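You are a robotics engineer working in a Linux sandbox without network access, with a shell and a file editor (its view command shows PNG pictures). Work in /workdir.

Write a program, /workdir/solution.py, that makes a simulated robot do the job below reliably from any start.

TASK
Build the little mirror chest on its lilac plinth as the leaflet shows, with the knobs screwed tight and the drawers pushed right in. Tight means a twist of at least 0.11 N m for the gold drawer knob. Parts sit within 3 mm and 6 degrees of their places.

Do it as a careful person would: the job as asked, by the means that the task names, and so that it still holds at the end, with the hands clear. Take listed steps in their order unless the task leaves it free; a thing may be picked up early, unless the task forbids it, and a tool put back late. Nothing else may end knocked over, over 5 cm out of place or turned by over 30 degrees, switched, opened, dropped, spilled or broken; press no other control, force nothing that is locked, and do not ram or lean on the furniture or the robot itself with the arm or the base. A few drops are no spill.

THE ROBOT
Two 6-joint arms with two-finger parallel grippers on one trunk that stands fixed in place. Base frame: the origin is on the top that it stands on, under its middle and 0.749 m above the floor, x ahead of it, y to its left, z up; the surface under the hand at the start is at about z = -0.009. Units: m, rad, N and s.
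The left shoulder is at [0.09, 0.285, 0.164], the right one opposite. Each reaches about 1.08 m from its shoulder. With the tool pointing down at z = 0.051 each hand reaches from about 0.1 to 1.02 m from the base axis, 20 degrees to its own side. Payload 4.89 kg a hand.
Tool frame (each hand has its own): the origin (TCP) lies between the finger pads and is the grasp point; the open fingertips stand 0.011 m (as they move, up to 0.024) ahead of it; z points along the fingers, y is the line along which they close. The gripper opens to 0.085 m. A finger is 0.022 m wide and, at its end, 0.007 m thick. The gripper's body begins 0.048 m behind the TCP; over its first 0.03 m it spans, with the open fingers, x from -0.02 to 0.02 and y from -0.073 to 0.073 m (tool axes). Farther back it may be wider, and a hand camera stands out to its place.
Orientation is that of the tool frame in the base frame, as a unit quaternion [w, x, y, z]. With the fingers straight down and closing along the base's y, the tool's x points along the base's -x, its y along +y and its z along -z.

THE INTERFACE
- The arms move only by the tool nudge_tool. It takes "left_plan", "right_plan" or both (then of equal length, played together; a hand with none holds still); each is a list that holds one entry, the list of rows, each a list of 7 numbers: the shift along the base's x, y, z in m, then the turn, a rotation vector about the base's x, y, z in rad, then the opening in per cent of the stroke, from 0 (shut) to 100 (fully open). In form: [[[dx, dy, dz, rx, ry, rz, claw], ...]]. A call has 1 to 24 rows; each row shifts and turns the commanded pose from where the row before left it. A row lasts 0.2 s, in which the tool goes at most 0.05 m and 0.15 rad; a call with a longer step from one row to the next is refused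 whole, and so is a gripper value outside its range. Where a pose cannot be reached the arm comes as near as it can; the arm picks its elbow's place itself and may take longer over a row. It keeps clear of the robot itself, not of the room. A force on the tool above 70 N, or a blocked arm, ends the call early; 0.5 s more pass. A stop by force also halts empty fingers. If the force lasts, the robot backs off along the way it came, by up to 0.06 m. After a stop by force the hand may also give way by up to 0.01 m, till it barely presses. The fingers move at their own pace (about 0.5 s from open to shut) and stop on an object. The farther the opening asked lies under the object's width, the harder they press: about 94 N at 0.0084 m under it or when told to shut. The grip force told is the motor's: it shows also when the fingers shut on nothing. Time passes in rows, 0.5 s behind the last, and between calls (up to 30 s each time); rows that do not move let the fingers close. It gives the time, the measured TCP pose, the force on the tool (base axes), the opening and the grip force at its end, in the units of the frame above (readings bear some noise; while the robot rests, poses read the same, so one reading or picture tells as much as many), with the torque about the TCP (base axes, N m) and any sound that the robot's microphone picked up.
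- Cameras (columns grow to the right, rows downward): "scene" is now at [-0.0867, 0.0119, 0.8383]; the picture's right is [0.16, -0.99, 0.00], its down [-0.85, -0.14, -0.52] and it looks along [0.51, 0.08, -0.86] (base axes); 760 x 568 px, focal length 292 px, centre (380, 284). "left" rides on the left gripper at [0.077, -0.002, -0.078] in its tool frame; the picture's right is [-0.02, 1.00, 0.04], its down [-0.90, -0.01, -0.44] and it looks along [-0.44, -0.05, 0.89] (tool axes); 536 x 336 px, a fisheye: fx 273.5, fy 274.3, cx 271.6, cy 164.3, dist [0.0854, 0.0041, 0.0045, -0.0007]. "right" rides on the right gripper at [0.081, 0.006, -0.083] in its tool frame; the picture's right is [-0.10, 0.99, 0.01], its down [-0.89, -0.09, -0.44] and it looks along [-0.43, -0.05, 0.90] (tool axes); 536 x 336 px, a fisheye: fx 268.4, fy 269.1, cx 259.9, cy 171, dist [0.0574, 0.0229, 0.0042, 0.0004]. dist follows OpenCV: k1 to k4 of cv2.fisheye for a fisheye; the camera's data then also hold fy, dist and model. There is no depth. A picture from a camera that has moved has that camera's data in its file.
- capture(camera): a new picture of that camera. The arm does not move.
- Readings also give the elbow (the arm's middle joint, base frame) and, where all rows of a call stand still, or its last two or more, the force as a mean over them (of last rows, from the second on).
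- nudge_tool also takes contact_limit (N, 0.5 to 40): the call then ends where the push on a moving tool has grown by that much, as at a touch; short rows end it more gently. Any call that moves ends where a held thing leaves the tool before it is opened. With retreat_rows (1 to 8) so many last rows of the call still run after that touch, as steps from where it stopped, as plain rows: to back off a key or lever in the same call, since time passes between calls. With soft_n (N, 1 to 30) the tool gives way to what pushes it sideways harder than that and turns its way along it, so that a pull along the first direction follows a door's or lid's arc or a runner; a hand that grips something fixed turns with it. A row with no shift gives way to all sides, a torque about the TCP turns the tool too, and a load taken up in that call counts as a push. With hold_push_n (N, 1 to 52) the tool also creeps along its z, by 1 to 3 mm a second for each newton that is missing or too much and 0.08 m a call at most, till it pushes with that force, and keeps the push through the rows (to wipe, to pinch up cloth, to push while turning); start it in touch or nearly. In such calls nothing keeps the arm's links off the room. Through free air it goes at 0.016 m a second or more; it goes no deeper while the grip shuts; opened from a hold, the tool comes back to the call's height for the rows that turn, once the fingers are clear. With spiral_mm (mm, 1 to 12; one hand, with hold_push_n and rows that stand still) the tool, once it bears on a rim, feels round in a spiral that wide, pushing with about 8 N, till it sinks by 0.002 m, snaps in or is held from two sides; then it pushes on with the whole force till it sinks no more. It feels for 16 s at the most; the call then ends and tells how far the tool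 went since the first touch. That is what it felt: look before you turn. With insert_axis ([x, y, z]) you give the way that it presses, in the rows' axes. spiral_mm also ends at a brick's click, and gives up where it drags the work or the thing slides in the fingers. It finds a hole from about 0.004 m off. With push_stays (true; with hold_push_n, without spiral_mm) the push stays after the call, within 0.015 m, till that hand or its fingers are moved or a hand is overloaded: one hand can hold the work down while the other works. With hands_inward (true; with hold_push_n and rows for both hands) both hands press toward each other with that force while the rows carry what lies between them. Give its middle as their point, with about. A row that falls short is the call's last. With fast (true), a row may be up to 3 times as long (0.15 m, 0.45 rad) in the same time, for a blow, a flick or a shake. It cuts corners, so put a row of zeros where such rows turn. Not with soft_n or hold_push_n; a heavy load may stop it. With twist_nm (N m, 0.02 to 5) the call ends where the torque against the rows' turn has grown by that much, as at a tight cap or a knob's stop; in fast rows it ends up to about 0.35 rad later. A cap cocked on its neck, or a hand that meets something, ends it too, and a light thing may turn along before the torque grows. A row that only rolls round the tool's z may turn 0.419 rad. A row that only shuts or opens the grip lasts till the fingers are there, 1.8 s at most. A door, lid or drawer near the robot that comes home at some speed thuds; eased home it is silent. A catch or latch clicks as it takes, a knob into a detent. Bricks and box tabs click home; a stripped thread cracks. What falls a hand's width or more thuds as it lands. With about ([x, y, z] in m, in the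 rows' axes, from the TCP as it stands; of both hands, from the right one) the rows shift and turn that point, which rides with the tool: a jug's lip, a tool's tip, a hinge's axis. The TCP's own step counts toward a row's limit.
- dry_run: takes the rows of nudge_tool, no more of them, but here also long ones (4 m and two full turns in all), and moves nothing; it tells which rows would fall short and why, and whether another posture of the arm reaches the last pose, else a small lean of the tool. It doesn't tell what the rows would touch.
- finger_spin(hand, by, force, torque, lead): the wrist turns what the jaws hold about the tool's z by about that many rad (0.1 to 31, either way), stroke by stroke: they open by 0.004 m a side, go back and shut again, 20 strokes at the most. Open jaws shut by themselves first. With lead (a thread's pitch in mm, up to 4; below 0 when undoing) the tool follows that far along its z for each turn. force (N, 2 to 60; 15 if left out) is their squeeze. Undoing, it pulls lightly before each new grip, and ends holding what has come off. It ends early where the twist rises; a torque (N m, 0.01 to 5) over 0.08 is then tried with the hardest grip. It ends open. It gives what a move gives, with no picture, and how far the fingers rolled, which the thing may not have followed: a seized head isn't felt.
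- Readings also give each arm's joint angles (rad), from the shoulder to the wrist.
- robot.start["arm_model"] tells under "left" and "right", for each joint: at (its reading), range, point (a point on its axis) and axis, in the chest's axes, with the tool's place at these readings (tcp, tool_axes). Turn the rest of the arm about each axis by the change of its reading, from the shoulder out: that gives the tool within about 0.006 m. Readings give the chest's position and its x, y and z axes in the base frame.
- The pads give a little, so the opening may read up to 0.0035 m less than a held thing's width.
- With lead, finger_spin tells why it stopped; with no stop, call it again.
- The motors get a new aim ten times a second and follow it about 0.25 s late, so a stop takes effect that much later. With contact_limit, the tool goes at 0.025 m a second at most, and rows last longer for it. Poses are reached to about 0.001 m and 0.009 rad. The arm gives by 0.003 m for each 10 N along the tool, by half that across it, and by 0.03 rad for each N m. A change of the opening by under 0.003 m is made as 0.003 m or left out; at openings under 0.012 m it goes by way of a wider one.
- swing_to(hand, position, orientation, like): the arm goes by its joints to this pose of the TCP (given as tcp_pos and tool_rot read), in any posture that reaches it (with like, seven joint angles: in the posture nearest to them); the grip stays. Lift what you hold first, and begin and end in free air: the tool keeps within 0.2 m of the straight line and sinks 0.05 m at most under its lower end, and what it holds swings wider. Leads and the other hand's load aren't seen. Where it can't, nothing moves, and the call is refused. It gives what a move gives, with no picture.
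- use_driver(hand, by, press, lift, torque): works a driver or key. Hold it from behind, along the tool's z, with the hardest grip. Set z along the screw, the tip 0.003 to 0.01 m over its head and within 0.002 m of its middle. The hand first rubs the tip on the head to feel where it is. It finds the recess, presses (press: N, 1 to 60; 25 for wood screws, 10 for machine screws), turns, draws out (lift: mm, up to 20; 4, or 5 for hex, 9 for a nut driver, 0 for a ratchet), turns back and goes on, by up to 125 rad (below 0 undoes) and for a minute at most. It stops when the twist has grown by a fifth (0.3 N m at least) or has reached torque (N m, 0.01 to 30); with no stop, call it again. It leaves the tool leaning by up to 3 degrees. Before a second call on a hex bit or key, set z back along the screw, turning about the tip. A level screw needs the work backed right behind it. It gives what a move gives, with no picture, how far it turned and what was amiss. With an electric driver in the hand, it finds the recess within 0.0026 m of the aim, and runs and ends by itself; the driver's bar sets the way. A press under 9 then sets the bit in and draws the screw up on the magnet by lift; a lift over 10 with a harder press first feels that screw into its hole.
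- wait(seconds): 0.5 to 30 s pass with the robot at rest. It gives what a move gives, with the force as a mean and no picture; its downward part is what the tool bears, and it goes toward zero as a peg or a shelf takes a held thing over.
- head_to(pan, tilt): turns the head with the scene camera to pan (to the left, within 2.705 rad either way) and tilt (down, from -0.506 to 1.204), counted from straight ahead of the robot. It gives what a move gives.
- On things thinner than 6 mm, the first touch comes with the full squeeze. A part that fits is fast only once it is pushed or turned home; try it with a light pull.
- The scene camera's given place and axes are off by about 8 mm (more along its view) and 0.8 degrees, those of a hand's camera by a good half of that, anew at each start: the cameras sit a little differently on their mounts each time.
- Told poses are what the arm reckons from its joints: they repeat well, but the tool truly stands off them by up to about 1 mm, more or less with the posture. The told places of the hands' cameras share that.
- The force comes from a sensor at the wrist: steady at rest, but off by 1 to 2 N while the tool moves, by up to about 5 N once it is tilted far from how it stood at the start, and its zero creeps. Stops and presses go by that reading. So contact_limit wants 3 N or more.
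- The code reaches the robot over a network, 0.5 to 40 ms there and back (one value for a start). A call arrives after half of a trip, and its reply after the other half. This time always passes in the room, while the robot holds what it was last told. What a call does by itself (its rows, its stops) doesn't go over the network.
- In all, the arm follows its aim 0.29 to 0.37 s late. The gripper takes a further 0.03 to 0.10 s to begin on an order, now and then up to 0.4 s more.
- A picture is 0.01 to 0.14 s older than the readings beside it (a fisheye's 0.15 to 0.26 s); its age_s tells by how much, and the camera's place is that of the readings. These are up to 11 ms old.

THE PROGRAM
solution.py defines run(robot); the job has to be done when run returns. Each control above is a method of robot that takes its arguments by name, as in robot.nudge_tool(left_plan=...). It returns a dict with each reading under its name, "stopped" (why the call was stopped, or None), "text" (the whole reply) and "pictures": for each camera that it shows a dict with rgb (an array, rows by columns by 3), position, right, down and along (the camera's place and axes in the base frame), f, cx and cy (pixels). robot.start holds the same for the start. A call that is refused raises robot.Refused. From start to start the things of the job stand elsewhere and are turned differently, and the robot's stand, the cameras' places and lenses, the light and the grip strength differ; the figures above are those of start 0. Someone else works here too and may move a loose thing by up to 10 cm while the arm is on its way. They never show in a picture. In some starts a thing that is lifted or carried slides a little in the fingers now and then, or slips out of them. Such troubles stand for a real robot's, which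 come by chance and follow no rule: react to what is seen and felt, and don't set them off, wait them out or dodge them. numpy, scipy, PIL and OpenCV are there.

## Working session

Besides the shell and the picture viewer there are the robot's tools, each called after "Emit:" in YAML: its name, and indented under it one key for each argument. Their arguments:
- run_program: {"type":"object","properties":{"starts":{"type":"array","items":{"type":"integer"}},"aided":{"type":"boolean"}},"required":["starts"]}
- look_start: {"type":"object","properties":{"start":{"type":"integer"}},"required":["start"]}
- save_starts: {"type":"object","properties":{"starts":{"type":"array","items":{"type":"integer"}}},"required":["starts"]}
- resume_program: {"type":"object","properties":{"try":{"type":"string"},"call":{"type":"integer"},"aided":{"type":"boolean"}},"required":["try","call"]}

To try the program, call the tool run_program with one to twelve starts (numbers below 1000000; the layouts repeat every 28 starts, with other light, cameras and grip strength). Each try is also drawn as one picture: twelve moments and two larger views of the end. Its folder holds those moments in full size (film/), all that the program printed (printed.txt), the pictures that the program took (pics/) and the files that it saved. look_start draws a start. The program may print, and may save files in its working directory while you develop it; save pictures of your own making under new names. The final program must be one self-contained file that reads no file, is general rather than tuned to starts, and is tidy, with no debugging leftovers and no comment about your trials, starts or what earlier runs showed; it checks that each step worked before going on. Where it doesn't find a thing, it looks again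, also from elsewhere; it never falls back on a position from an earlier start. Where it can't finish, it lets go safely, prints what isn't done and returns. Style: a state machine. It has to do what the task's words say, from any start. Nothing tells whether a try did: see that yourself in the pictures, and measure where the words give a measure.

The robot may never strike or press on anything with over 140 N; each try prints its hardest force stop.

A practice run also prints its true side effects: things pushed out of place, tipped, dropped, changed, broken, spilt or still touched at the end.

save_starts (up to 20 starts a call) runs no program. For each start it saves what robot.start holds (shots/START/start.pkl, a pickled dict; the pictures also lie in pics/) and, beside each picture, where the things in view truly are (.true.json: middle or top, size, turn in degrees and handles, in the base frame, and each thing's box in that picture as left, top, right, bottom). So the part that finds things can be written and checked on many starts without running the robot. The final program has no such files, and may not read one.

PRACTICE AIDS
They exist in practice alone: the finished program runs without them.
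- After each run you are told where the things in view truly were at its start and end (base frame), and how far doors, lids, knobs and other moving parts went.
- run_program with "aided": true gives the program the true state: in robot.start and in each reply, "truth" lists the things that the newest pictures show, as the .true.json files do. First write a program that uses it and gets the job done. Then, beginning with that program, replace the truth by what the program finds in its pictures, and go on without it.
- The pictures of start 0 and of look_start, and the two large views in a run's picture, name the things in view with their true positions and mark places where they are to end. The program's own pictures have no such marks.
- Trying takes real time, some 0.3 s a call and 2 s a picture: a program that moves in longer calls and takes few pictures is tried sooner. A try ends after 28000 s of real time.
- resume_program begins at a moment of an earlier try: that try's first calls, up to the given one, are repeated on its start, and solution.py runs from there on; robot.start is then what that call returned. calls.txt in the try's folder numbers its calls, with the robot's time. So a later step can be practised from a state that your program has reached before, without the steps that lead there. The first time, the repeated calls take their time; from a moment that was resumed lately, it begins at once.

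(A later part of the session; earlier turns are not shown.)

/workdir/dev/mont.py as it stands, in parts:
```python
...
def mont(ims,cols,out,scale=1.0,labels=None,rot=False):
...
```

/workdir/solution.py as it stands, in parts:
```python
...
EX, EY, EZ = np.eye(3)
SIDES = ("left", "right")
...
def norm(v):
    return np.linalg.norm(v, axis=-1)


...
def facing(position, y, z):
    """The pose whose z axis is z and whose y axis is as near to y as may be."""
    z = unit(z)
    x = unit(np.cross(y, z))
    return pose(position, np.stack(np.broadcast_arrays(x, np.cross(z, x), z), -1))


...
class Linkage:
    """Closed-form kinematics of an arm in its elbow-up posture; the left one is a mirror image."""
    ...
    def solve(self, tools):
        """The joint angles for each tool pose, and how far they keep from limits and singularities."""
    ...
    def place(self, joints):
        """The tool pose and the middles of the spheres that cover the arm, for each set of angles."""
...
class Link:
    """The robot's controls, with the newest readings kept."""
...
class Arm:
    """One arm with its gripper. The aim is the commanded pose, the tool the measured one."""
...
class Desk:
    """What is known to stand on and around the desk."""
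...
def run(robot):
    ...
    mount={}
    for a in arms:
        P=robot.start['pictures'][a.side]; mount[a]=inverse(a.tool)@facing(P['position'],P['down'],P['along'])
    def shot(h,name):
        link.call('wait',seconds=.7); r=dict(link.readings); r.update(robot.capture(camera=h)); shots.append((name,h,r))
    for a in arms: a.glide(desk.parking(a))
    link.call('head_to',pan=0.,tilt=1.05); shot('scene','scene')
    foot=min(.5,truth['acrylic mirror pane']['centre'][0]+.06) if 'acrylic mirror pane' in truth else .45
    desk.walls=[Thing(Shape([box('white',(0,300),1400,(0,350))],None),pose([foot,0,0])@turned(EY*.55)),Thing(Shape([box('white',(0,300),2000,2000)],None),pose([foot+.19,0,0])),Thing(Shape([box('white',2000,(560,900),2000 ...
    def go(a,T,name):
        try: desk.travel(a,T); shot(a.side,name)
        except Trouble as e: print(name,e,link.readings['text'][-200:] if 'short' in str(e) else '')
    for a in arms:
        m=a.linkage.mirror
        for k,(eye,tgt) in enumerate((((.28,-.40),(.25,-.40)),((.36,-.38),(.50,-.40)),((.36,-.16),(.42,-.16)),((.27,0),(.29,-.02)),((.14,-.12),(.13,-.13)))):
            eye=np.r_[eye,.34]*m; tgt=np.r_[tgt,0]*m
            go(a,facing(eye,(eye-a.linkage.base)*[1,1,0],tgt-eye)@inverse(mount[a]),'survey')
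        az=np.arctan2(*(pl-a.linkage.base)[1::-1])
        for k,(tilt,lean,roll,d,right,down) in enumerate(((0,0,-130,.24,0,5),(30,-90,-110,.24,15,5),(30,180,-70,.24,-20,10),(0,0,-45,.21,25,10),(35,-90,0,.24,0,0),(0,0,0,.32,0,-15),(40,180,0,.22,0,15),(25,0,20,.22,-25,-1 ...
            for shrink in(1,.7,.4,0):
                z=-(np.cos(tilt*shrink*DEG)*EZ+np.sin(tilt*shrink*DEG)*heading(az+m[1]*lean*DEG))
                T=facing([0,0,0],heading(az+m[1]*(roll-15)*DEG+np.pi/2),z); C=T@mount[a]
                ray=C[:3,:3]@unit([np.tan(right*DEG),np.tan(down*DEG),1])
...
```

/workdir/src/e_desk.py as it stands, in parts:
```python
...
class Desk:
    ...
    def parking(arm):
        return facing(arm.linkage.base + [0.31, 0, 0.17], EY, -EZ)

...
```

Emit:
run_program:
  starts: [3,22,15,25,16,23,17,10]
  aided: true

```text
start 3: the program crashed; ended at 59 s after 47 calls; force stops 0; side effects: none; picture: runs/012_start3/film.png
truly, at the start (base frame, m): lilac chest plinth middle [0.251, 0.021, 0.003], turned -167.0 degrees; short chest wall middle [0.243, 0.382, 0.029], turned 80.0 degrees; short chest wall middle [0.234, 0.325, 0.029], turned 80.0 degrees; short chest wall middle [0.224, 0.269, 0.029], turned 80.0 degrees; short chest wall middle [0.215, 0.213, 0.029], turned 80.0 degrees; long chest wall middle [0.311, 0.283, 0.029], turned 80.0 degrees; lilac chest top middle [0.474, 0.303, 0.009], turned 15.0 degrees; floral chest drawer middle [0.277, -0.154, 0.036], turned -102.0 degrees; floral chest drawer middle [0.11, -0.106, 0.036], turned 100.0 degrees; floral chest drawer middle [0.259, -0.35, 0.036], turned 79.0 degrees; grooved mirror post middle [0.366, -0.184, 0.047], turned 73.0 degrees; grooved mirror post middle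 [0.324, -0.384, 0.047], turned -9.0 degrees; acrylic mirror pane middle [0.345, -0.284, 0.037], turned 78.0 degrees; lilac heart rail middle [0.066, 0.176, 0.017], turned 61.0 degrees; gold drawer knob middle [0.042, -0.074, 0.005], turned -84.0 degrees; gold drawer knob middle [0.179, -0.154, 0.005], turned 160.0 degrees
truly, at the end (base frame, m): lilac chest plinth middle [0.251, 0.021, 0.003], turned -167.0 degrees; short chest wall middle [0.243, 0.382, 0.029], turned 80.0 degrees; short chest wall middle [0.234, 0.325, 0.029], turned 80.0 degrees; short chest wall middle [0.224, 0.269, 0.029], turned 80.0 degrees; short chest wall middle [0.215, 0.213, 0.029], turned 80.0 degrees; long chest wall middle [0.311, 0.283, 0.029], turned 80.0 degrees; lilac chest top middle [0.474, 0.303, 0.009], turned 15.0 degrees; floral chest drawer middle [0.277, -0.154, 0.036], turned -102.0 degrees; floral chest drawer middle [0.11, -0.106, 0.036], turned 100.0 degrees; floral chest drawer middle [0.259, -0.35, 0.036], turned 79.0 degrees; grooved mirror post middle [0.366, -0.184, 0.047], turned 73.0 degrees; grooved mirror post middle [0.324, -0.384, 0.047], turned -9.0 degrees; acrylic mirror pane middle [0.345, -0.284, 0.037], turned 78.0 degrees; lilac heart rail middle [0.066, 0.176, 0.017], turned 61.0 degrees; gold drawer knob middle [0.042, -0.074, 0.005], turned -84.0 degrees; gold drawer knob middle [0.179, -0.154, 0.005], turned 160.0 degrees
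survey the left arm has no clear way 
survey the left arm has no clear way 
no room left 10
Traceback (most recent call last):
  File "solution.py", line 591, in run
    desk.park(a)
    ~~~~~~~~~^^^
  File "solution.py", line 555, in park
    self.travel(arm, self.parking(arm))
    ~~~~~~~~~~~^^^^^^^^^^^^^^^^^^^^^^^^
  File "solution.py", line 550, in travel
    if arm.play(self.route(arm, goal, **options)):
                ~~~~~~~~~~^^^^^^^^^^^^^^^^^^^^^^
  File "solution.py", line 547, in route
    raise Trouble(f"the {arm.side} arm has no clear way")
<run_path>.Trouble: the left arm has no clear way

start 22: the program crashed; ended at 52 s after 41 calls; force stops 0; side effects: none; picture: runs/012_start22/film.png
truly, at the start (base frame, m): lilac chest plinth middle [0.144, -0.074, 0.002], turned -90.0 degrees; short chest wall middle [0.035, 0.286, 0.029], turned 107.0 degrees; short chest wall middle [0.051, 0.231, 0.029], turned 107.0 degrees; short chest wall middle [0.068, 0.175, 0.029], turned 107.0 degrees; short chest wall middle [0.084, 0.12, 0.029], turned 107.0 degrees; long chest wall middle [0.14, 0.227, 0.029], turned 107.0 degrees; lilac chest top middle [0.351, 0.218, 0.007], turned -97.0 degrees; floral chest drawer middle [0.268, -0.125, 0.035], turned -93.0 degrees; floral chest drawer middle [0.255, -0.267, 0.035], turned -74.0 degrees; floral chest drawer middle [0.28, -0.371, 0.035], turned 54.0 degrees; grooved mirror post middle [0.391, -0.184, 0.046], turned -80.0 degrees; grooved mirror post middle [0.406, -0.389, 0.046], turned -80.0 degrees; acrylic mirror pane middle [0.399, -0.286, 0.036], turned 94.0 degrees; lilac heart rail middle [0.29, -0.006, 0.016], turned -150.0 degrees; gold drawer knob middle [0.095, -0.212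, 0.003], turned -48.0 degrees; gold drawer knob middle [0.166, -0.3, 0.003], turned -46.0 degrees
truly, at the end (base frame, m): lilac chest plinth middle [0.144, -0.074, 0.002], turned -90.0 degrees; short chest wall middle [0.035, 0.286, 0.029], turned 107.0 degrees; short chest wall middle [0.051, 0.231, 0.029], turned 107.0 degrees; short chest wall middle [0.068, 0.175, 0.029], turned 107.0 degrees; short chest wall middle [0.084, 0.12, 0.029], turned 107.0 degrees; long chest wall middle [0.14, 0.227, 0.029], turned 107.0 degrees; lilac chest top middle [0.351, 0.218, 0.007], turned -97.0 degrees; floral chest drawer middle [0.268, -0.125, 0.035], turned -93.0 degrees; floral chest drawer middle [0.255, -0.267, 0.035], turned -74.0 degrees; floral chest drawer middle [0.28, -0.371, 0.035], turned 54.0 degrees; grooved mirror post middle [0.391, -0.184, 0.046], turned -80.0 degrees; grooved mirror post middle [0.406, -0.389, 0.046], turned -80.0 degrees; acrylic mirror pane middle [0.399, -0.286, 0.036], turned 94.0 degrees; lilac heart rail middle [0.29, -0.006, 0.016], turned -150.0 degrees; gold drawer knob middle [0.095, -0.212, 0.003], turned -48.0 degrees; gold drawer knob middle [0.166, -0.3, 0.003], turned -46.0 degrees
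survey the left arm has no clear way 
survey the left arm has no clear way 
no room left 0
no room left 2
no room left 3
Traceback (most recent call last):
  File "solution.py", line 591, in run
    desk.park(a)
    ~~~~~~~~~^^^
  File "solution.py", line 555, in park
    self.travel(arm, self.parking(arm))
    ~~~~~~~~~~~^^^^^^^^^^^^^^^^^^^^^^^^
  File "solution.py", line 550, in travel
    if arm.play(self.route(arm, goal, **options)):
                ~~~~~~~~~~^^^^^^^^^^^^^^^^^^^^^^
  File "solution.py", line 547, in route
    raise Trouble(f"the {arm.side} arm has no clear way")
<run_path>.Trouble: the left arm has no clear way

start 15: the program crashed; ended at 64 s after 51 calls; force stops 0; side effects: none; picture: runs/012_start15/film.png
truly, at the start (base frame, m): lilac chest plinth middle [0.366, 0.043, 0.0], turned 63.0 degrees; short chest wall middle [0.321, 0.408, 0.023], turned 65.0 degrees; short chest wall middle [0.3, 0.361, 0.023], turned 65.0 degrees; short chest wall middle [0.278, 0.314, 0.023], turned 65.0 degrees; short chest wall middle [0.257, 0.266, 0.023], turned 65.0 degrees; long chest wall middle [0.358, 0.305, 0.023], turned 65.0 degrees; lilac chest top middle [0.542, 0.365, 0.004], turned -95.0 degrees; floral chest drawer middle [0.329, -0.111, 0.029], turned -79.0 degrees; floral chest drawer middle [0.346, -0.252, 0.029], turned -2.0 degrees; floral chest drawer middle [0.245, -0.293, 0.029], turned -47.0 degrees; grooved mirror post middle [0.453, -0.207, 0.039], turned -87.0 degrees; grooved mirror post middle [0.452, -0.392, 0.039], turned -10.0 degrees; acrylic mirror pane middle [0.452, -0.3, 0.03], turned 91.0 degrees; lilac heart rail middle [0.481, -0.027, 0.011], turned 81.0 degrees; gold drawer knob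 middle [0.222, -0.131, 0.0], turned 143.0 degrees; gold drawer knob middle [0.179, -0.118, 0.0], turned 101.0 degrees
truly, at the end (base frame, m): lilac chest plinth middle [0.366, 0.043, 0.0], turned 63.0 degrees; short chest wall middle [0.321, 0.408, 0.023], turned 65.0 degrees; short chest wall middle [0.3, 0.361, 0.023], turned 65.0 degrees; short chest wall middle [0.278, 0.314, 0.023], turned 65.0 degrees; short chest wall middle [0.257, 0.266, 0.023], turned 65.0 degrees; long chest wall middle [0.358, 0.305, 0.023], turned 65.0 degrees; lilac chest top middle [0.542, 0.365, 0.004], turned -95.0 degrees; floral chest drawer middle [0.329, -0.111, 0.029], turned -79.0 degrees; floral chest drawer middle [0.346, -0.252, 0.029], turned -2.0 degrees; floral chest drawer middle [0.245, -0.293, 0.029], turned -47.0 degrees; grooved mirror post middle [0.453, -0.207, 0.039], turned -87.0 degrees; grooved mirror post middle [0.452, -0.392, 0.039], turned -10.0 degrees; acrylic mirror pane middle [0.452, -0.3, 0.03], turned 91.0 degrees; lilac heart rail middle [0.481, -0.027, 0.011], turned 81.0 degrees; gold drawer knob middle [0.222, -0.131, 0.0], turned 143.0 degrees; gold drawer knob middle [0.179, -0.118, 0.0], turned 101.0 degrees
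survey the left arm has no clear way 
survey the left arm has no clear way 
Traceback (most recent call last):
  File "solution.py", line 591, in run
    desk.park(a)
    ~~~~~~~~~^^^
  File "solution.py", line 555, in park
    self.travel(arm, self.parking(arm))
    ~~~~~~~~~~~^^^^^^^^^^^^^^^^^^^^^^^^
  File "solution.py", line 550, in travel
    if arm.play(self.route(arm, goal, **options)):
                ~~~~~~~~~~^^^^^^^^^^^^^^^^^^^^^^
  File "solution.py", line 547, in route
    raise Trouble(f"the {arm.side} arm has no clear way")
<run_path>.Trouble: the left arm has no clear way

start 25: the program crashed; ended at 51 s after 38 calls; force stops 0; side effects: none; picture: runs/012_start25/film.png
truly, at the start (base frame, m): lilac chest plinth middle [0.26, 0.064, 0.0], turned -13.0 degrees; short chest wall middle [0.211, 0.399, 0.024], turned 84.0 degrees; short chest wall middle [0.205, 0.347, 0.024], turned 84.0 degrees; short chest wall middle [0.199, 0.295, 0.024], turned 84.0 degrees; short chest wall middle [0.194, 0.242, 0.024], turned 84.0 degrees; long chest wall middle [0.279, 0.313, 0.024], turned 84.0 degrees; lilac chest top middle [0.462, 0.262, 0.005], turned -161.0 degrees; floral chest drawer middle [0.232, -0.045, 0.03], turned -12.0 degrees; floral chest drawer middle [0.412, -0.083, 0.03], turned -108.0 degrees; floral chest drawer middle [0.304, -0.238, 0.03], turned -99.0 degrees; grooved mirror post middle [0.459, -0.178, 0.04], turned 70.0 degrees; grooved mirror post middle [0.393, -0.354, 0.04], turned -29.0 degrees; acrylic mirror pane middle [0.426, -0.266, 0.03], turned 70.0 degrees; lilac heart rail middle [0.402, 0.103, 0.012], turned -76.0 degrees; gold drawer knob middle [0.241, -0.121, 0.001], turned -86.0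 degrees; gold drawer knob middle [0.233, -0.25, 0.001], turned -105.0 degrees
truly, at the end (base frame, m): lilac chest plinth middle [0.26, 0.064, 0.0], turned -13.0 degrees; short chest wall middle [0.211, 0.399, 0.024], turned 84.0 degrees; short chest wall middle [0.205, 0.347, 0.024], turned 84.0 degrees; short chest wall middle [0.199, 0.295, 0.024], turned 84.0 degrees; short chest wall middle [0.194, 0.242, 0.024], turned 84.0 degrees; long chest wall middle [0.279, 0.313, 0.024], turned 84.0 degrees; lilac chest top middle [0.462, 0.262, 0.005], turned -161.0 degrees; floral chest drawer middle [0.232, -0.045, 0.03], turned -12.0 degrees; floral chest drawer middle [0.412, -0.083, 0.03], turned -108.0 degrees; floral chest drawer middle [0.304, -0.238, 0.03], turned -99.0 degrees; grooved mirror post middle [0.459, -0.178, 0.04], turned 70.0 degrees; grooved mirror post middle [0.393, -0.354, 0.04], turned -29.0 degrees; acrylic mirror pane middle [0.426, -0.266, 0.03], turned 70.0 degrees; lilac heart rail middle [0.402, 0.103, 0.012], turned -76.0 degrees; gold drawer knob middle [0.241, -0.121, 0.001], turned -86.0 degrees; gold drawer knob middle [0.233, -0.25, 0.001], turned -105.0 degrees
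survey the left arm has no clear way 
survey the left arm has no clear way 
no room left 2
no room left 6
no room left 8
no room left 10
Traceback (most recent call last):
  File "solution.py", line 591, in run
    desk.park(a)
    ~~~~~~~~~^^^
  File "solution.py", line 555, in park
    self.travel(arm, self.parking(arm))
    ~~~~~~~~~~~^^^^^^^^^^^^^^^^^^^^^^^^
  File "solution.py", line 550, in travel
    if arm.play(self.route(arm, goal, **options)):
                ~~~~~~~~~~^^^^^^^^^^^^^^^^^^^^^^
  File "solution.py", line 547, in route
    raise Trouble(f"the {arm.side} arm has no clear way")
<run_path>.Trouble: the left arm has no clear way

start 16: the program crashed; ended at 61 s after 51 calls; force stops 0; side effects: none; picture: runs/012_start16/film.png
truly, at the start (base frame, m): lilac chest plinth middle [0.323, 0.046, 0.001], turned 109.0 degrees; short chest wall middle [0.283, 0.434, 0.025], turned 97.0 degrees; short chest wall middle [0.289, 0.382, 0.025], turned 96.0 degrees; short chest wall middle [0.295, 0.33, 0.025], turned 97.0 degrees; short chest wall middle [0.301, 0.278, 0.025], turned 97.0 degrees; long chest wall middle [0.368, 0.365, 0.025], turned 97.0 degrees; lilac chest top middle [0.576, 0.299, 0.006], turned -170.0 degrees; floral chest drawer middle [0.363, -0.118, 0.031], turned -106.0 degrees; floral chest drawer middle [0.344, -0.281, 0.031], turned -102.0 degrees; floral chest drawer middle [0.334, -0.379, 0.031], turned -94.0 degrees; grooved mirror post middle [0.405, -0.218, 0.041], turned 106.0 degrees; grooved mirror post middle [0.455, -0.398, 0.041], turned -155.0 degrees; acrylic mirror pane middle [0.43, -0.308, 0.032], turned 106.0 degrees; lilac heart rail middle [0.452, 0.071, 0.013], turned -99.0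 degrees; gold drawer knob middle [0.108, -0.069, 0.002], turned -160.0 degrees; gold drawer knob middle [0.327, -0.199, 0.002], turned -98.0 degrees
truly, at the end (base frame, m): lilac chest plinth middle [0.323, 0.046, 0.001], turned 109.0 degrees; short chest wall middle [0.283, 0.434, 0.025], turned 97.0 degrees; short chest wall middle [0.289, 0.382, 0.025], turned 96.0 degrees; short chest wall middle [0.295, 0.33, 0.025], turned 97.0 degrees; short chest wall middle [0.301, 0.278, 0.025], turned 97.0 degrees; long chest wall middle [0.368, 0.365, 0.025], turned 97.0 degrees; lilac chest top middle [0.576, 0.299, 0.006], turned -170.0 degrees; floral chest drawer middle [0.363, -0.118, 0.031], turned -106.0 degrees; floral chest drawer middle [0.344, -0.281, 0.031], turned -102.0 degrees; floral chest drawer middle [0.334, -0.379, 0.031], turned -94.0 degrees; grooved mirror post middle [0.405, -0.218, 0.041], turned 106.0 degrees; grooved mirror post middle [0.455, -0.398, 0.041], turned -155.0 degrees; acrylic mirror pane middle [0.43, -0.308, 0.032], turned 106.0 degrees; lilac heart rail middle [0.452, 0.071, 0.013], turned -99.0 degrees; gold drawer knob middle [0.108, -0.069, 0.002], turned -160.0 degrees; gold drawer knob middle [0.327, -0.199, 0.002], turned -98.0 degrees
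survey the left arm has no clear way 
survey the left arm has no clear way 
Traceback (most recent call last):
  File "solution.py", line 591, in run
    desk.park(a)
    ~~~~~~~~~^^^
  File "solution.py", line 555, in park
    self.travel(arm, self.parking(arm))
    ~~~~~~~~~~~^^^^^^^^^^^^^^^^^^^^^^^^
  File "solution.py", line 550, in travel
    if arm.play(self.route(arm, goal, **options)):
                ~~~~~~~~~~^^^^^^^^^^^^^^^^^^^^^^
  File "solution.py", line 547, in route
    raise Trouble(f"the {arm.side} arm has no clear way")
<run_path>.Trouble: the left arm has no clear way

start 23: the program crashed; ended at 56 s after 44 calls; force stops 0; side effects: none; picture: runs/012_start23/film.png
truly, at the start (base frame, m): lilac chest plinth middle [0.295, 0.048, 0.005], turned -19.0 degrees; short chest wall middle [0.313, 0.401, 0.029], turned 97.0 degrees; short chest wall middle [0.319, 0.349, 0.029], turned 97.0 degrees; short chest wall middle [0.326, 0.297, 0.029], turned 97.0 degrees; short chest wall middle [0.333, 0.245, 0.029], turned 97.0 degrees; long chest wall middle [0.399, 0.333, 0.029], turned 97.0 degrees; lilac chest top middle [0.562, 0.259, 0.01], turned 71.0 degrees; floral chest drawer middle [0.344, -0.111, 0.035], turned 34.0 degrees; floral chest drawer middle [0.366, -0.272, 0.035], turned 66.0 degrees; floral chest drawer middle [0.233, -0.327, 0.035], turned 140.0 degrees; grooved mirror post middle [0.423, -0.114, 0.045], turned 112.0 degrees; grooved mirror post middle [0.465, -0.297, 0.045], turned 100.0 degrees; acrylic mirror pane middle [0.444, -0.206, 0.036], turned 103.0 degrees; lilac heart rail middle [0.429, 0.011, 0.017], turned -102.0 degrees; gold drawer knob middle [0.325, -0.179, 0.006], turned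 -101.0 degrees; gold drawer knob middle [0.206, -0.193, 0.006], turned -89.0 degrees
truly, at the end (base frame, m): lilac chest plinth middle [0.295, 0.048, 0.005], turned -19.0 degrees; short chest wall middle [0.313, 0.401, 0.029], turned 97.0 degrees; short chest wall middle [0.319, 0.349, 0.029], turned 97.0 degrees; short chest wall middle [0.326, 0.297, 0.029], turned 97.0 degrees; short chest wall middle [0.333, 0.245, 0.029], turned 97.0 degrees; long chest wall middle [0.399, 0.333, 0.029], turned 97.0 degrees; lilac chest top middle [0.562, 0.259, 0.01], turned 71.0 degrees; floral chest drawer middle [0.344, -0.111, 0.035], turned 34.0 degrees; floral chest drawer middle [0.366, -0.272, 0.035], turned 66.0 degrees; floral chest drawer middle [0.233, -0.327, 0.035], turned 140.0 degrees; grooved mirror post middle [0.423, -0.114, 0.045], turned 112.0 degrees; grooved mirror post middle [0.465, -0.297, 0.045], turned 100.0 degrees; acrylic mirror pane middle [0.444, -0.206, 0.036], turned 103.0 degrees; lilac heart rail middle [0.429, 0.011, 0.017], turned -102.0 degrees; gold drawer knob middle [0.325, -0.179, 0.006], turned -101.0 degrees; gold drawer knob middle [0.206, -0.193, 0.006], turned -89.0 degrees
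survey the left arm has no clear way 
survey the left arm has no clear way 
no room left 2
no room left 10
Traceback (most recent call last):
  File "solution.py", line 591, in run
    desk.park(a)
    ~~~~~~~~~^^^
  File "solution.py", line 555, in park
    self.travel(arm, self.parking(arm))
    ~~~~~~~~~~~^^^^^^^^^^^^^^^^^^^^^^^^
  File "solution.py", line 550, in travel
    if arm.play(self.route(arm, goal, **options)):
                ~~~~~~~~~~^^^^^^^^^^^^^^^^^^^^^^
  File "solution.py", line 547, in route
    raise Trouble(f"the {arm.side} arm has no clear way")
<run_path>.Trouble: the left arm has no clear way

start 17: the program crashed; ended at 55 s after 44 calls; force stops 0; side effects: none; picture: runs/012_start17/film.png
truly, at the start (base frame, m): lilac chest plinth middle [0.267, 0.07, -0.001], turned -88.0 degrees; short chest wall middle [0.208, 0.437, 0.025], turned 104.0 degrees; short chest wall middle [0.222, 0.381, 0.025], turned 104.0 degrees; short chest wall middle [0.236, 0.325, 0.025], turned 104.0 degrees; short chest wall middle [0.25, 0.269, 0.025], turned 104.0 degrees; long chest wall middle [0.311, 0.373, 0.025], turned 104.0 degrees; lilac chest top middle [0.448, 0.466, 0.004], turned -41.0 degrees; floral chest drawer middle [0.322, -0.088, 0.032], turned -90.0 degrees; floral chest drawer middle [0.355, -0.207, 0.032], turned -63.0 degrees; floral chest drawer middle [0.317, -0.321, 0.032], turned 25.0 degrees; grooved mirror post middle [0.441, -0.093, 0.043], turned 103.0 degrees; grooved mirror post middle [0.489, -0.293, 0.043], turned -159.0 degrees; acrylic mirror pane middle [0.465, -0.193, 0.033], turned 103.0 degrees; lilac heart rail middle [0.403, 0.017, 0.012], turned -105.0 degrees; gold drawer knob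 middle [0.19, -0.111, 0.0], turned 59.0 degrees; gold drawer knob middle [0.142, -0.121, 0.0], turned -69.0 degrees
truly, at the end (base frame, m): lilac chest plinth middle [0.267, 0.07, -0.001], turned -88.0 degrees; short chest wall middle [0.208, 0.437, 0.025], turned 104.0 degrees; short chest wall middle [0.222, 0.381, 0.025], turned 104.0 degrees; short chest wall middle [0.236, 0.325, 0.025], turned 104.0 degrees; short chest wall middle [0.25, 0.269, 0.025], turned 104.0 degrees; long chest wall middle [0.311, 0.373, 0.025], turned 104.0 degrees; lilac chest top middle [0.448, 0.466, 0.004], turned -41.0 degrees; floral chest drawer middle [0.322, -0.088, 0.032], turned -90.0 degrees; floral chest drawer middle [0.355, -0.207, 0.032], turned -63.0 degrees; floral chest drawer middle [0.317, -0.321, 0.032], turned 25.0 degrees; grooved mirror post middle [0.441, -0.093, 0.043], turned 103.0 degrees; grooved mirror post middle [0.489, -0.293, 0.043], turned -159.0 degrees; acrylic mirror pane middle [0.465, -0.193, 0.033], turned 103.0 degrees; lilac heart rail middle [0.403, 0.017, 0.012], turned -105.0 degrees; gold drawer knob middle [0.19, -0.111, 0.0], turned 59.0 degrees; gold drawer knob middle [0.142, -0.121, 0.0], turned -69.0 degrees
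survey the left arm has no clear way 
survey the left arm has no clear way 
no room left 2
no room left 10
Traceback (most recent call last):
  File "solution.py", line 591, in run
    desk.park(a)
    ~~~~~~~~~^^^
  File "solution.py", line 555, in park
    self.travel(arm, self.parking(arm))
    ~~~~~~~~~~~^^^^^^^^^^^^^^^^^^^^^^^^
  File "solution.py", line 550, in travel
    if arm.play(self.route(arm, goal, **options)):
                ~~~~~~~~~~^^^^^^^^^^^^^^^^^^^^^^
  File "solution.py", line 547, in route
    raise Trouble(f"the {arm.side} arm has no clear way")
<run_path>.Trouble: the left arm has no clear way

start 10: the program crashed; ended at 47 s after 35 calls; force stops 0; side effects: none; picture: runs/012_start10/film.png
truly, at the start (base frame, m): lilac chest plinth middle [0.211, 0.093, 0.004], turned 172.0 degrees; short chest wall middle [0.238, 0.365, 0.028], turned 81.0 degrees; short chest wall middle [0.229, 0.312, 0.028], turned 81.0 degrees; short chest wall middle [0.221, 0.259, 0.028], turned 81.0 degrees; long chest wall middle [0.311, 0.326, 0.028], turned 81.0 degrees; lilac chest top middle [0.518, 0.317, 0.008], turned -109.0 degrees; floral chest drawer middle [0.288, -0.066, 0.034], turned -113.0 degrees; floral chest drawer middle [0.285, -0.169, 0.034], turned 1.0 degrees; floral chest drawer middle [0.3, -0.245, 0.034], turned 115.0 degrees; grooved mirror post middle [0.435, -0.141, 0.044], turned 89.0 degrees; grooved mirror post middle [0.406, -0.33, 0.044], turned 73.0 degrees; acrylic mirror pane middle [0.42, -0.235, 0.035], turned 81.0 degrees; lilac heart rail middle [0.415, 0.099, 0.016], turned 165.0 degrees; gold drawer knob middle [0.199, -0.1, 0.005], turned -124.0 degrees; gold drawer knob middle [0.119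, -0.201, 0.005], turned -73.0 degrees; gold drawer knob middle [0.077, -0.144, 0.005], turned -94.0 degrees
truly, at the end (base frame, m): lilac chest plinth middle [0.211, 0.093, 0.004], turned 172.0 degrees; short chest wall middle [0.246, 0.418, 0.028], turned 81.0 degrees; short chest wall middle [0.238, 0.365, 0.028], turned 81.0 degrees; short chest wall middle [0.229, 0.312, 0.028], turned 81.0 degrees; short chest wall middle [0.221, 0.259, 0.028], turned 81.0 degrees; long chest wall middle [0.311, 0.326, 0.028], turned 81.0 degrees; lilac chest top middle [0.518, 0.317, 0.008], turned -109.0 degrees; floral chest drawer middle [0.288, -0.066, 0.034], turned -113.0 degrees; floral chest drawer middle [0.285, -0.169, 0.034], turned 1.0 degrees; floral chest drawer middle [0.3, -0.245, 0.034], turned 115.0 degrees; grooved mirror post middle [0.435, -0.141, 0.044], turned 89.0 degrees; grooved mirror post middle [0.406, -0.33, 0.044], turned 73.0 degrees; acrylic mirror pane middle [0.42, -0.235, 0.035], turned 81.0 degrees; lilac heart rail middle [0.415, 0.099, 0.016], turned 165.0 degrees; gold drawer knob middle [0.199, -0.1, 0.005], turned -124.0 degrees; gold drawer knob middle [0.119, -0.201, 0.005], turned -73.0 degrees
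survey the left arm has no clear way 
survey the left arm has no clear way 
no room left 2
no room left 5
no room left 6
no room left 8
no room left 10
Traceback (most recent call last):
  File "solution.py", line 591, in run
    desk.park(a)
    ~~~~~~~~~^^^
  File "solution.py", line 555, in park
    self.travel(arm, self.parking(arm))
    ~~~~~~~~~~~^^^^^^^^^^^^^^^^^^^^^^^^
  File "solution.py", line 550, in travel
    if arm.play(self.route(arm, goal, **options)):
                ~~~~~~~~~~^^^^^^^^^^^^^^^^^^^^^^
  File "solution.py", line 547, in route
    raise Trouble(f"the {arm.side} arm has no clear way")
<run_path>.Trouble: the left arm has no clear way
```

```bash
cd /workdir; for d in runs/012*; do echo $d $(stat -c %y $d/solution.py | cut -c12-19) $(stat -c %y $d/shots.pkl| cut -c12-19); done; df -h . | tail -1
```

```text
runs/012_start10 07:42:24
runs/012_start15 07:42:31
runs/012_start16 07:42:11
runs/012_start17 07:42:11
runs/012_start22 07:42:03
runs/012_start23 07:42:24
runs/012_start25 07:42:23
runs/012_start3 07:42:11
/dev/vda        252G  2.1G   80G   3% /stat: cannot statx 'runs/012_start10/shots.pkl': No such file or directory
stat: cannot statx 'runs/012_start15/shots.pkl': No such file or directory
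stat: cannot statx 'runs/012_start16/shots.pkl': No such file or directory
stat: cannot statx 'runs/012_start17/shots.pkl': No such file or directory
stat: cannot statx 'runs/012_start22/shots.pkl': No such file or directory
stat: cannot statx 'runs/012_start23/shots.pkl': No such file or directory
stat: cannot statx 'runs/012_start25/shots.pkl': No such file or directory
stat: cannot statx 'runs/012_start3/shots.pkl': No such file or directory
```

```bash
cd /workdir; rm -rf runs/012_*; sed -n '/^import pickle,time/,$p' solution.py > dev/collect.py; cat > dev/fake.py <<'EOF'
"""Kinematic stand-in for the robot: python3 dev/fake.py START..."""
import pickle,json,sys,glob,runpy,os,numpy as np
from scipy.spatial.transform import Rotation
def truth_of(s):
    T=[]
    for f in sorted(glob.glob(f'/workdir/shots/{s}/pics/*.true.json'))[::-1]:
        for t in json.load(open(f))['things']:
            if not any(t['name']==u['name'] and t['centre']==u['centre'] for u in T): T.append(t)
    return T
class Fake:
    class Refused(Exception): pass
    def __init__(s,start,G):
        s.start=pickle.load(open(f'/workdir/shots/{start}/start.pkl','rb')); s.start['truth']=truth_of(start); s.r=dict(s.start); s.G=G; s.calls=0; s.pics=0
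        s.L={h:G['Linkage'](s.start['arm_model'][h],s.start['chest position']) for h in('left','right')}
    def out(s): s.calls+=1; return {k:v for k,v in s.r.items() if k not in('pictures','arm_model')}
    def nudge_tool(s,**k):
        for h in s.L:
            for row in k.get(h+'_plan',[[]])[0]:
                assert len(k[h+'_plan'][0])<=24 and np.linalg.norm(row[:3])<=.05 and np.linalg.norm(row[3:6])<=.15,row
                s.r[h+'_tcp_pos']=np.array(s.r[h+'_tcp_pos'])+row[:3]; R=Rotation.from_rotvec(row[3:6])*Rotation.from_quat(np.roll(s.r[h+'_tool_rot'],-1)); s.r[h+'_tool_rot']=np.roll(R.as_quat(),1)
                q,m=s.L[h].solve(s.G['pose'](s.r[h+'_tcp_pos'],R.as_matrix())[None]); q=np.insert(q[0],2,0)
                assert m[0]>-.05 and np.abs(q-s.r[h+'_joint angles']).max()<.8,(m,q)
                s.r[h+'_joint angles']=q; s.r[h+'_grip_width']=row[6]*.000853; s.r['time']+=.2
        s.r['time']+=.5; return s.out()
    def wait(s,seconds): s.r['time']+=seconds; return s.out()
    def head_to(s,**k): return s.out()
    def capture(s,camera): s.pics+=1; return dict(pictures={camera:s.start['pictures'][camera]},stopped=None)
if __name__=='__main__':
    G=runpy.run_path('/workdir/solution.py'); os.makedirs('/tmp/fake',exist_ok=True); os.chdir('/tmp/fake')
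    for st in sys.argv[1:]:
        f=Fake(st,G); G['run'](f); print('start',st,'t',round(f.r['time']),'calls',f.calls,'pics',f.pics)
EOF
python3 - <<'EOF'
import runpy,sys; sys.path.insert(0,'dev'); from fake import *
G=runpy.run_path('solution.py'); globals().update(G); f=Fake(3,G); l=Link(f); arms=[Arm(l,s) for s in SIDES]; d=Desk(arms); a=arms[0]
for off in ([.31,0,.17],[.33,-.05,.17],[.36,-.06,.17]):
    q,m=a.linkage.solve(facing(a.linkage.base+off,EY,-EZ)[None]); sp=a.linkage.place(q)[1][0]; print(q.round(2),(sp[:,1]+Linkage.RADII).max(),(sp[:,1]+Linkage.RADII).argmax(),sp[:,0].min())
EOF
```

```text
[[-0.45 -0.52  1.98  1.46  1.57 -0.45]] 0.5524953846022661 23 -0.12343144624940929
[[-0.26 -0.45  1.95  1.5   1.57 -0.26]] 0.5283045373536576 23 -0.11516079539850256
[[-0.21 -0.37  1.9   1.53  1.57 -0.21]] 0.5249841435883653 23 -0.08586750982872533
```

```bash
cd /workdir; sed -i 's/arm.linkage.base + \[0.31, 0, 0.17\]/arm.linkage.base + arm.linkage.mirror * [0.33, 0.05, 0.17]/' src/e_desk.py
sed -i 's/(560,900)/(595,900)/; s/((.28,-.40),(.25,-.40)),((.36,-.38),(.50,-.40))/((.28,-.35),(.25,-.37)),((.36,-.36),(.50,-.39))/; s/^        desk.park(a)/        pickle.dump(shots,open("shots.pkl","wb")); desk.park(a)/' dev/collect.py
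cat src/a_poses.py src/b_shapes.py src/d_arm.py src/e_desk.py dev/collect.py > solution.py; time python3 dev/fake.py 3 22 15 25 16 23 17 10 | tr '\n' ';' | sed 's/no room //g'
```

```text
start 3 t 115 calls 76 pics 35;left 2;left 3;right 7;start 22 t 108 calls 70 pics 32;start 15 t 117 calls 77 pics 35;left 10;start 25 t 113 calls 74 pics 34;start 16 t 118 calls 77 pics 35;start 23 t 116 calls 76 pics 35;left 2;start 17 t 114 calls 74 pics 34;left 2;left 5;left 6;left 8;left 10;right 0;start 10 t 101 calls 64 pics 29;
real	0m4.276s
user	0m4.362s
sys	0m0.100s
```

Emit:
run_program:
  starts: [3,22,15,25,16,10]
  aided: true

```text
start 3: the program ran to its end; ended at 142 s after 111 calls; force stops 0; side effects: none; picture: runs/013_start3/film.png
truly, at the start (base frame, m): lilac chest plinth middle [0.251, 0.021, 0.003], turned -167.0 degrees; short chest wall middle [0.243, 0.382, 0.029], turned 80.0 degrees; short chest wall middle [0.234, 0.325, 0.029], turned 80.0 degrees; short chest wall middle [0.224, 0.269, 0.029], turned 80.0 degrees; short chest wall middle [0.215, 0.213, 0.029], turned 80.0 degrees; long chest wall middle [0.311, 0.283, 0.029], turned 80.0 degrees; lilac chest top middle [0.474, 0.303, 0.009], turned 15.0 degrees; floral chest drawer middle [0.277, -0.154, 0.036], turned -102.0 degrees; floral chest drawer middle [0.11, -0.106, 0.036], turned 100.0 degrees; floral chest drawer middle [0.259, -0.35, 0.036], turned 79.0 degrees; grooved mirror post middle [0.366, -0.184, 0.047], turned 73.0 degrees; grooved mirror post middle [0.324, -0.384, 0.047], turned -9.0 degrees; acrylic mirror pane middle [0.345, -0.284, 0.037], turned 78.0 degrees; lilac heart rail middle [0.066, 0.176, 0.017], turned 61.0 degrees; gold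 drawer knob middle [0.042, -0.074, 0.005], turned -84.0 degrees; gold drawer knob middle [0.179, -0.154, 0.005], turned 160.0 degrees
truly, at the end (base frame, m): lilac chest plinth middle [0.251, 0.021, 0.003], turned -167.0 degrees; short chest wall middle [0.243, 0.382, 0.029], turned 80.0 degrees; short chest wall middle [0.234, 0.325, 0.029], turned 80.0 degrees; short chest wall middle [0.224, 0.269, 0.029], turned 80.0 degrees; short chest wall middle [0.215, 0.213, 0.029], turned 80.0 degrees; long chest wall middle [0.311, 0.283, 0.029], turned 80.0 degrees; lilac chest top middle [0.474, 0.303, 0.009], turned 15.0 degrees; floral chest drawer middle [0.277, -0.154, 0.036], turned -102.0 degrees; floral chest drawer middle [0.11, -0.106, 0.036], turned 100.0 degrees; floral chest drawer middle [0.259, -0.35, 0.036], turned 79.0 degrees; grooved mirror post middle [0.366, -0.184, 0.047], turned 73.0 degrees; grooved mirror post middle [0.324, -0.384, 0.047], turned -9.0 degrees; acrylic mirror pane middle [0.345, -0.284, 0.037], turned 78.0 degrees; lilac heart rail middle [0.066, 0.176, 0.017], turned 61.0 degrees; gold drawer knob middle [0.042, -0.074, 0.005], turned -84.0 degrees; gold drawer knob middle [0.179, -0.154, 0.005], turned 160.0 degrees

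start 22: the program ran to its end; ended at 135 s after 100 calls; force stops 0; side effects: pressed on wallx+ with the arm or base; picture: runs/013_start22/film.png
truly, at the start (base frame, m): lilac chest plinth middle [0.144, -0.074, 0.002], turned -90.0 degrees; short chest wall middle [0.035, 0.286, 0.029], turned 107.0 degrees; short chest wall middle [0.051, 0.231, 0.029], turned 107.0 degrees; short chest wall middle [0.068, 0.175, 0.029], turned 107.0 degrees; short chest wall middle [0.084, 0.12, 0.029], turned 107.0 degrees; long chest wall middle [0.14, 0.227, 0.029], turned 107.0 degrees; lilac chest top middle [0.351, 0.218, 0.007], turned -97.0 degrees; floral chest drawer middle [0.268, -0.125, 0.035], turned -93.0 degrees; floral chest drawer middle [0.255, -0.267, 0.035], turned -74.0 degrees; floral chest drawer middle [0.28, -0.371, 0.035], turned 54.0 degrees; grooved mirror post middle [0.391, -0.184, 0.046], turned -80.0 degrees; grooved mirror post middle [0.406, -0.389, 0.046], turned -80.0 degrees; acrylic mirror pane middle [0.399, -0.286, 0.036], turned 94.0 degrees; lilac heart rail middle [0.29, -0.006, 0.016], turned -150.0 degrees; gold drawer knob middle [0.095, -0.212, 0.003], turned -48.0 degrees; gold drawer knob middle [0.166, -0.3, 0.003], turned -46.0 degrees
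truly, at the end (base frame, m): lilac chest plinth middle [0.144, -0.074, 0.002], turned -90.0 degrees; short chest wall middle [0.035, 0.286, 0.029], turned 107.0 degrees; short chest wall middle [0.051, 0.231, 0.029], turned 107.0 degrees; short chest wall middle [0.068, 0.175, 0.029], turned 107.0 degrees; short chest wall middle [0.084, 0.12, 0.029], turned 107.0 degrees; long chest wall middle [0.14, 0.227, 0.029], turned 107.0 degrees; lilac chest top middle [0.351, 0.218, 0.007], turned -97.0 degrees; floral chest drawer middle [0.268, -0.125, 0.035], turned -93.0 degrees; floral chest drawer middle [0.255, -0.267, 0.035], turned -74.0 degrees; floral chest drawer middle [0.28, -0.371, 0.035], turned 54.0 degrees; grooved mirror post middle [0.391, -0.184, 0.046], turned -80.0 degrees; grooved mirror post middle [0.406, -0.389, 0.046], turned -80.0 degrees; acrylic mirror pane middle [0.399, -0.286, 0.036], turned 94.0 degrees; lilac heart rail middle [0.29, -0.006, 0.016], turned -150.0 degrees; gold drawer knob middle [0.095, -0.212, 0.003], turned -48.0 degrees; gold drawer knob middle [0.166, -0.3, 0.003], turned -46.0 degrees
no room left 2
no room left 3
cal6 the left arm met something on its way 
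no room right 7

start 15: the program ran to its end; ended at 147 s after 112 calls; force stops 0; side effects: none; picture: runs/013_start15/film.png
truly, at the start (base frame, m): lilac chest plinth middle [0.366, 0.043, 0.0], turned 63.0 degrees; short chest wall middle [0.321, 0.408, 0.023], turned 65.0 degrees; short chest wall middle [0.3, 0.361, 0.023], turned 65.0 degrees; short chest wall middle [0.278, 0.314, 0.023], turned 65.0 degrees; short chest wall middle [0.257, 0.266, 0.023], turned 65.0 degrees; long chest wall middle [0.358, 0.305, 0.023], turned 65.0 degrees; lilac chest top middle [0.542, 0.365, 0.004], turned -95.0 degrees; floral chest drawer middle [0.329, -0.111, 0.029], turned -79.0 degrees; floral chest drawer middle [0.346, -0.252, 0.029], turned -2.0 degrees; floral chest drawer middle [0.245, -0.293, 0.029], turned -47.0 degrees; grooved mirror post middle [0.453, -0.207, 0.039], turned -87.0 degrees; grooved mirror post middle [0.452, -0.392, 0.039], turned -10.0 degrees; acrylic mirror pane middle [0.452, -0.3, 0.03], turned 91.0 degrees; lilac heart rail middle [0.481, -0.027, 0.011], turned 81.0 degrees; gold drawer knob middle [0.222, -0.131, 0.0], turned 143.0 degrees; gold drawer knob middle [0.179, -0.118, 0.0], turned 101.0 degrees
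truly, at the end (base frame, m): lilac chest plinth middle [0.366, 0.043, 0.0], turned 63.0 degrees; short chest wall middle [0.321, 0.408, 0.023], turned 65.0 degrees; short chest wall middle [0.3, 0.361, 0.023], turned 65.0 degrees; short chest wall middle [0.278, 0.314, 0.023], turned 65.0 degrees; short chest wall middle [0.257, 0.266, 0.023], turned 65.0 degrees; long chest wall middle [0.358, 0.305, 0.023], turned 65.0 degrees; lilac chest top middle [0.542, 0.365, 0.004], turned -95.0 degrees; floral chest drawer middle [0.329, -0.111, 0.029], turned -79.0 degrees; floral chest drawer middle [0.346, -0.252, 0.029], turned -2.0 degrees; floral chest drawer middle [0.245, -0.293, 0.029], turned -47.0 degrees; grooved mirror post middle [0.453, -0.207, 0.039], turned -87.0 degrees; grooved mirror post middle [0.452, -0.392, 0.039], turned -10.0 degrees; acrylic mirror pane middle [0.452, -0.3, 0.03], turned 91.0 degrees; lilac heart rail middle [0.481, -0.027, 0.011], turned 81.0 degrees; gold drawer knob middle [0.222, -0.131, 0.0], turned 143.0 degrees; gold drawer knob middle [0.179, -0.118, 0.0], turned 101.0 degrees

start 25: the program ran to its end; ended at 141 s after 108 calls; force stops 0; side effects: none; picture: runs/013_start25/film.png
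truly, at the start (base frame, m): lilac chest plinth middle [0.26, 0.064, 0.0], turned -13.0 degrees; short chest wall middle [0.211, 0.399, 0.024], turned 84.0 degrees; short chest wall middle [0.205, 0.347, 0.024], turned 84.0 degrees; short chest wall middle [0.199, 0.295, 0.024], turned 84.0 degrees; short chest wall middle [0.194, 0.242, 0.024], turned 84.0 degrees; long chest wall middle [0.279, 0.313, 0.024], turned 84.0 degrees; lilac chest top middle [0.462, 0.262, 0.005], turned -161.0 degrees; floral chest drawer middle [0.232, -0.045, 0.03], turned -12.0 degrees; floral chest drawer middle [0.412, -0.083, 0.03], turned -108.0 degrees; floral chest drawer middle [0.304, -0.238, 0.03], turned -99.0 degrees; grooved mirror post middle [0.459, -0.178, 0.04], turned 70.0 degrees; grooved mirror post middle [0.393, -0.354, 0.04], turned -29.0 degrees; acrylic mirror pane middle [0.426, -0.266, 0.03], turned 70.0 degrees; lilac heart rail middle [0.402, 0.103, 0.012], turned -76.0 degrees; gold drawer knob middle [0.241, -0.121, 0.001], turned -86.0 degrees; gold drawer knob middle [0.233, -0.25, 0.001], turned -105.0 degrees
truly, at the end (base frame, m): lilac chest plinth middle [0.26, 0.064, 0.0], turned -13.0 degrees; short chest wall middle [0.211, 0.399, 0.024], turned 84.0 degrees; short chest wall middle [0.205, 0.347, 0.024], turned 84.0 degrees; short chest wall middle [0.199, 0.295, 0.024], turned 84.0 degrees; short chest wall middle [0.194, 0.242, 0.024], turned 84.0 degrees; long chest wall middle [0.279, 0.313, 0.024], turned 84.0 degrees; lilac chest top middle [0.462, 0.262, 0.005], turned -161.0 degrees; floral chest drawer middle [0.232, -0.045, 0.03], turned -12.0 degrees; floral chest drawer middle [0.412, -0.083, 0.03], turned -108.0 degrees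; floral chest drawer middle [0.304, -0.238, 0.03], turned -99.0 degrees; grooved mirror post middle [0.459, -0.178, 0.04], turned 70.0 degrees; grooved mirror post middle [0.393, -0.354, 0.04], turned -29.0 degrees; acrylic mirror pane middle [0.426, -0.266, 0.03], turned 70.0 degrees; lilac heart rail middle [0.402, 0.103, 0.012], turned -76.0 degrees; gold drawer knob middle [0.241, -0.121, 0.001], turned -86.0 degrees; gold drawer knob middle [0.233, -0.25, 0.001], turned -105.0 degrees
no room left 10

start 16: the program ran to its end; ended at 142 s after 112 calls; force stops 0; side effects: none; picture: runs/013_start16/film.png
truly, at the start (base frame, m): lilac chest plinth middle [0.323, 0.046, 0.001], turned 109.0 degrees; short chest wall middle [0.283, 0.434, 0.025], turned 97.0 degrees; short chest wall middle [0.289, 0.382, 0.025], turned 96.0 degrees; short chest wall middle [0.295, 0.33, 0.025], turned 97.0 degrees; short chest wall middle [0.301, 0.278, 0.025], turned 97.0 degrees; long chest wall middle [0.368, 0.365, 0.025], turned 97.0 degrees; lilac chest top middle [0.576, 0.299, 0.006], turned -170.0 degrees; floral chest drawer middle [0.363, -0.118, 0.031], turned -106.0 degrees; floral chest drawer middle [0.344, -0.281, 0.031], turned -102.0 degrees; floral chest drawer middle [0.334, -0.379, 0.031], turned -94.0 degrees; grooved mirror post middle [0.405, -0.218, 0.041], turned 106.0 degrees; grooved mirror post middle [0.455, -0.398, 0.041], turned -155.0 degrees; acrylic mirror pane middle [0.43, -0.308, 0.032], turned 106.0 degrees; lilac heart rail middle [0.452, 0.071, 0.013], turned -99.0 degrees; gold drawer knob middle [0.108, -0.069, 0.002], turned -160.0 degrees; gold drawer knob middle [0.327, -0.199, 0.002], turned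 -98.0 degrees
truly, at the end (base frame, m): lilac chest plinth middle [0.323, 0.046, 0.001], turned 109.0 degrees; short chest wall middle [0.283, 0.434, 0.025], turned 97.0 degrees; short chest wall middle [0.289, 0.382, 0.025], turned 96.0 degrees; short chest wall middle [0.295, 0.33, 0.025], turned 97.0 degrees; short chest wall middle [0.301, 0.278, 0.025], turned 97.0 degrees; long chest wall middle [0.368, 0.365, 0.025], turned 97.0 degrees; lilac chest top middle [0.576, 0.299, 0.006], turned -170.0 degrees; floral chest drawer middle [0.363, -0.118, 0.031], turned -106.0 degrees; floral chest drawer middle [0.344, -0.281, 0.031], turned -102.0 degrees; floral chest drawer middle [0.334, -0.379, 0.031], turned -94.0 degrees; grooved mirror post middle [0.405, -0.218, 0.041], turned 106.0 degrees; grooved mirror post middle [0.455, -0.398, 0.041], turned -155.0 degrees; acrylic mirror pane middle [0.43, -0.308, 0.032], turned 106.0 degrees; lilac heart rail middle [0.452, 0.071, 0.013], turned -99.0 degrees; gold drawer knob middle [0.108, -0.069, 0.002], turned -160.0 degrees; gold drawer knob middle [0.327, -0.199, 0.002], turned -98.0 degrees

start 10: the program ran to its end; ended at 123 s after 93 calls; force stops 0; side effects: none; picture: runs/013_start10/film.png
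truly, at the start (base frame, m): lilac chest plinth middle [0.211, 0.093, 0.004], turned 172.0 degrees; short chest wall middle [0.238, 0.365, 0.028], turned 81.0 degrees; short chest wall middle [0.229, 0.312, 0.028], turned 81.0 degrees; short chest wall middle [0.221, 0.259, 0.028], turned 81.0 degrees; long chest wall middle [0.311, 0.326, 0.028], turned 81.0 degrees; lilac chest top middle [0.518, 0.317, 0.008], turned -109.0 degrees; floral chest drawer middle [0.288, -0.066, 0.034], turned -113.0 degrees; floral chest drawer middle [0.285, -0.169, 0.034], turned 1.0 degrees; floral chest drawer middle [0.3, -0.245, 0.034], turned 115.0 degrees; grooved mirror post middle [0.435, -0.141, 0.044], turned 89.0 degrees; grooved mirror post middle [0.406, -0.33, 0.044], turned 73.0 degrees; acrylic mirror pane middle [0.42, -0.235, 0.035], turned 81.0 degrees; lilac heart rail middle [0.415, 0.099, 0.016], turned 165.0 degrees; gold drawer knob middle [0.199, -0.1, 0.005], turned -124.0 degrees; gold drawer knob middle [0.119, -0.201, 0.005], turned -73.0 degrees; gold drawer knob middle [0.077, -0.144, 0.005], turned -94.0 degrees
truly, at the end (base frame, m): lilac chest plinth middle [0.211, 0.093, 0.004], turned 172.0 degrees; short chest wall middle [0.246, 0.418, 0.028], turned 81.0 degrees; short chest wall middle [0.238, 0.365, 0.028], turned 81.0 degrees; short chest wall middle [0.229, 0.312, 0.028], turned 81.0 degrees; short chest wall middle [0.221, 0.259, 0.028], turned 81.0 degrees; long chest wall middle [0.311, 0.326, 0.028], turned 81.0 degrees; lilac chest top middle [0.518, 0.317, 0.008], turned -109.0 degrees; floral chest drawer middle [0.288, -0.066, 0.034], turned -113.0 degrees; floral chest drawer middle [0.285, -0.169, 0.034], turned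 1.0 degrees; floral chest drawer middle [0.3, -0.245, 0.034], turned 115.0 degrees; grooved mirror post middle [0.435, -0.141, 0.044], turned 89.0 degrees; grooved mirror post middle [0.406, -0.33, 0.044], turned 73.0 degrees; acrylic mirror pane middle [0.42, -0.235, 0.035], turned 81.0 degrees; lilac heart rail middle [0.415, 0.099, 0.016], turned 165.0 degrees; gold drawer knob middle [0.199, -0.1, 0.005], turned -124.0 degrees; gold drawer knob middle [0.119, -0.201, 0.005], turned -73.0 degrees
no room left 2
no room left 5
no room left 6
no room left 8
no room left 10
no room right 0
```

```bash
cd /workdir; ls -d runs/01[23]*; python3 - <<'EOF'
import sys,pickle,glob; sys.path.insert(0,'dev'); from mont import *
ims=[];lab=[]
for s in (3,22,16):
    S=pickle.load(open(glob.glob(f'runs/01[23]_start{s}/shots.pkl')[0],'rb'))
    for n,h,r in S:
        if n=='survey': ims.append(r['pictures'][h]['rgb']); lab.append(f'{s}{h[0]}')
mont(ims,5,'my/v.png',.72,lab,True)
EOF
```

```text
runs/013_start10
runs/013_start15
runs/013_start16
runs/013_start22
runs/013_start25
runs/013_start3
```

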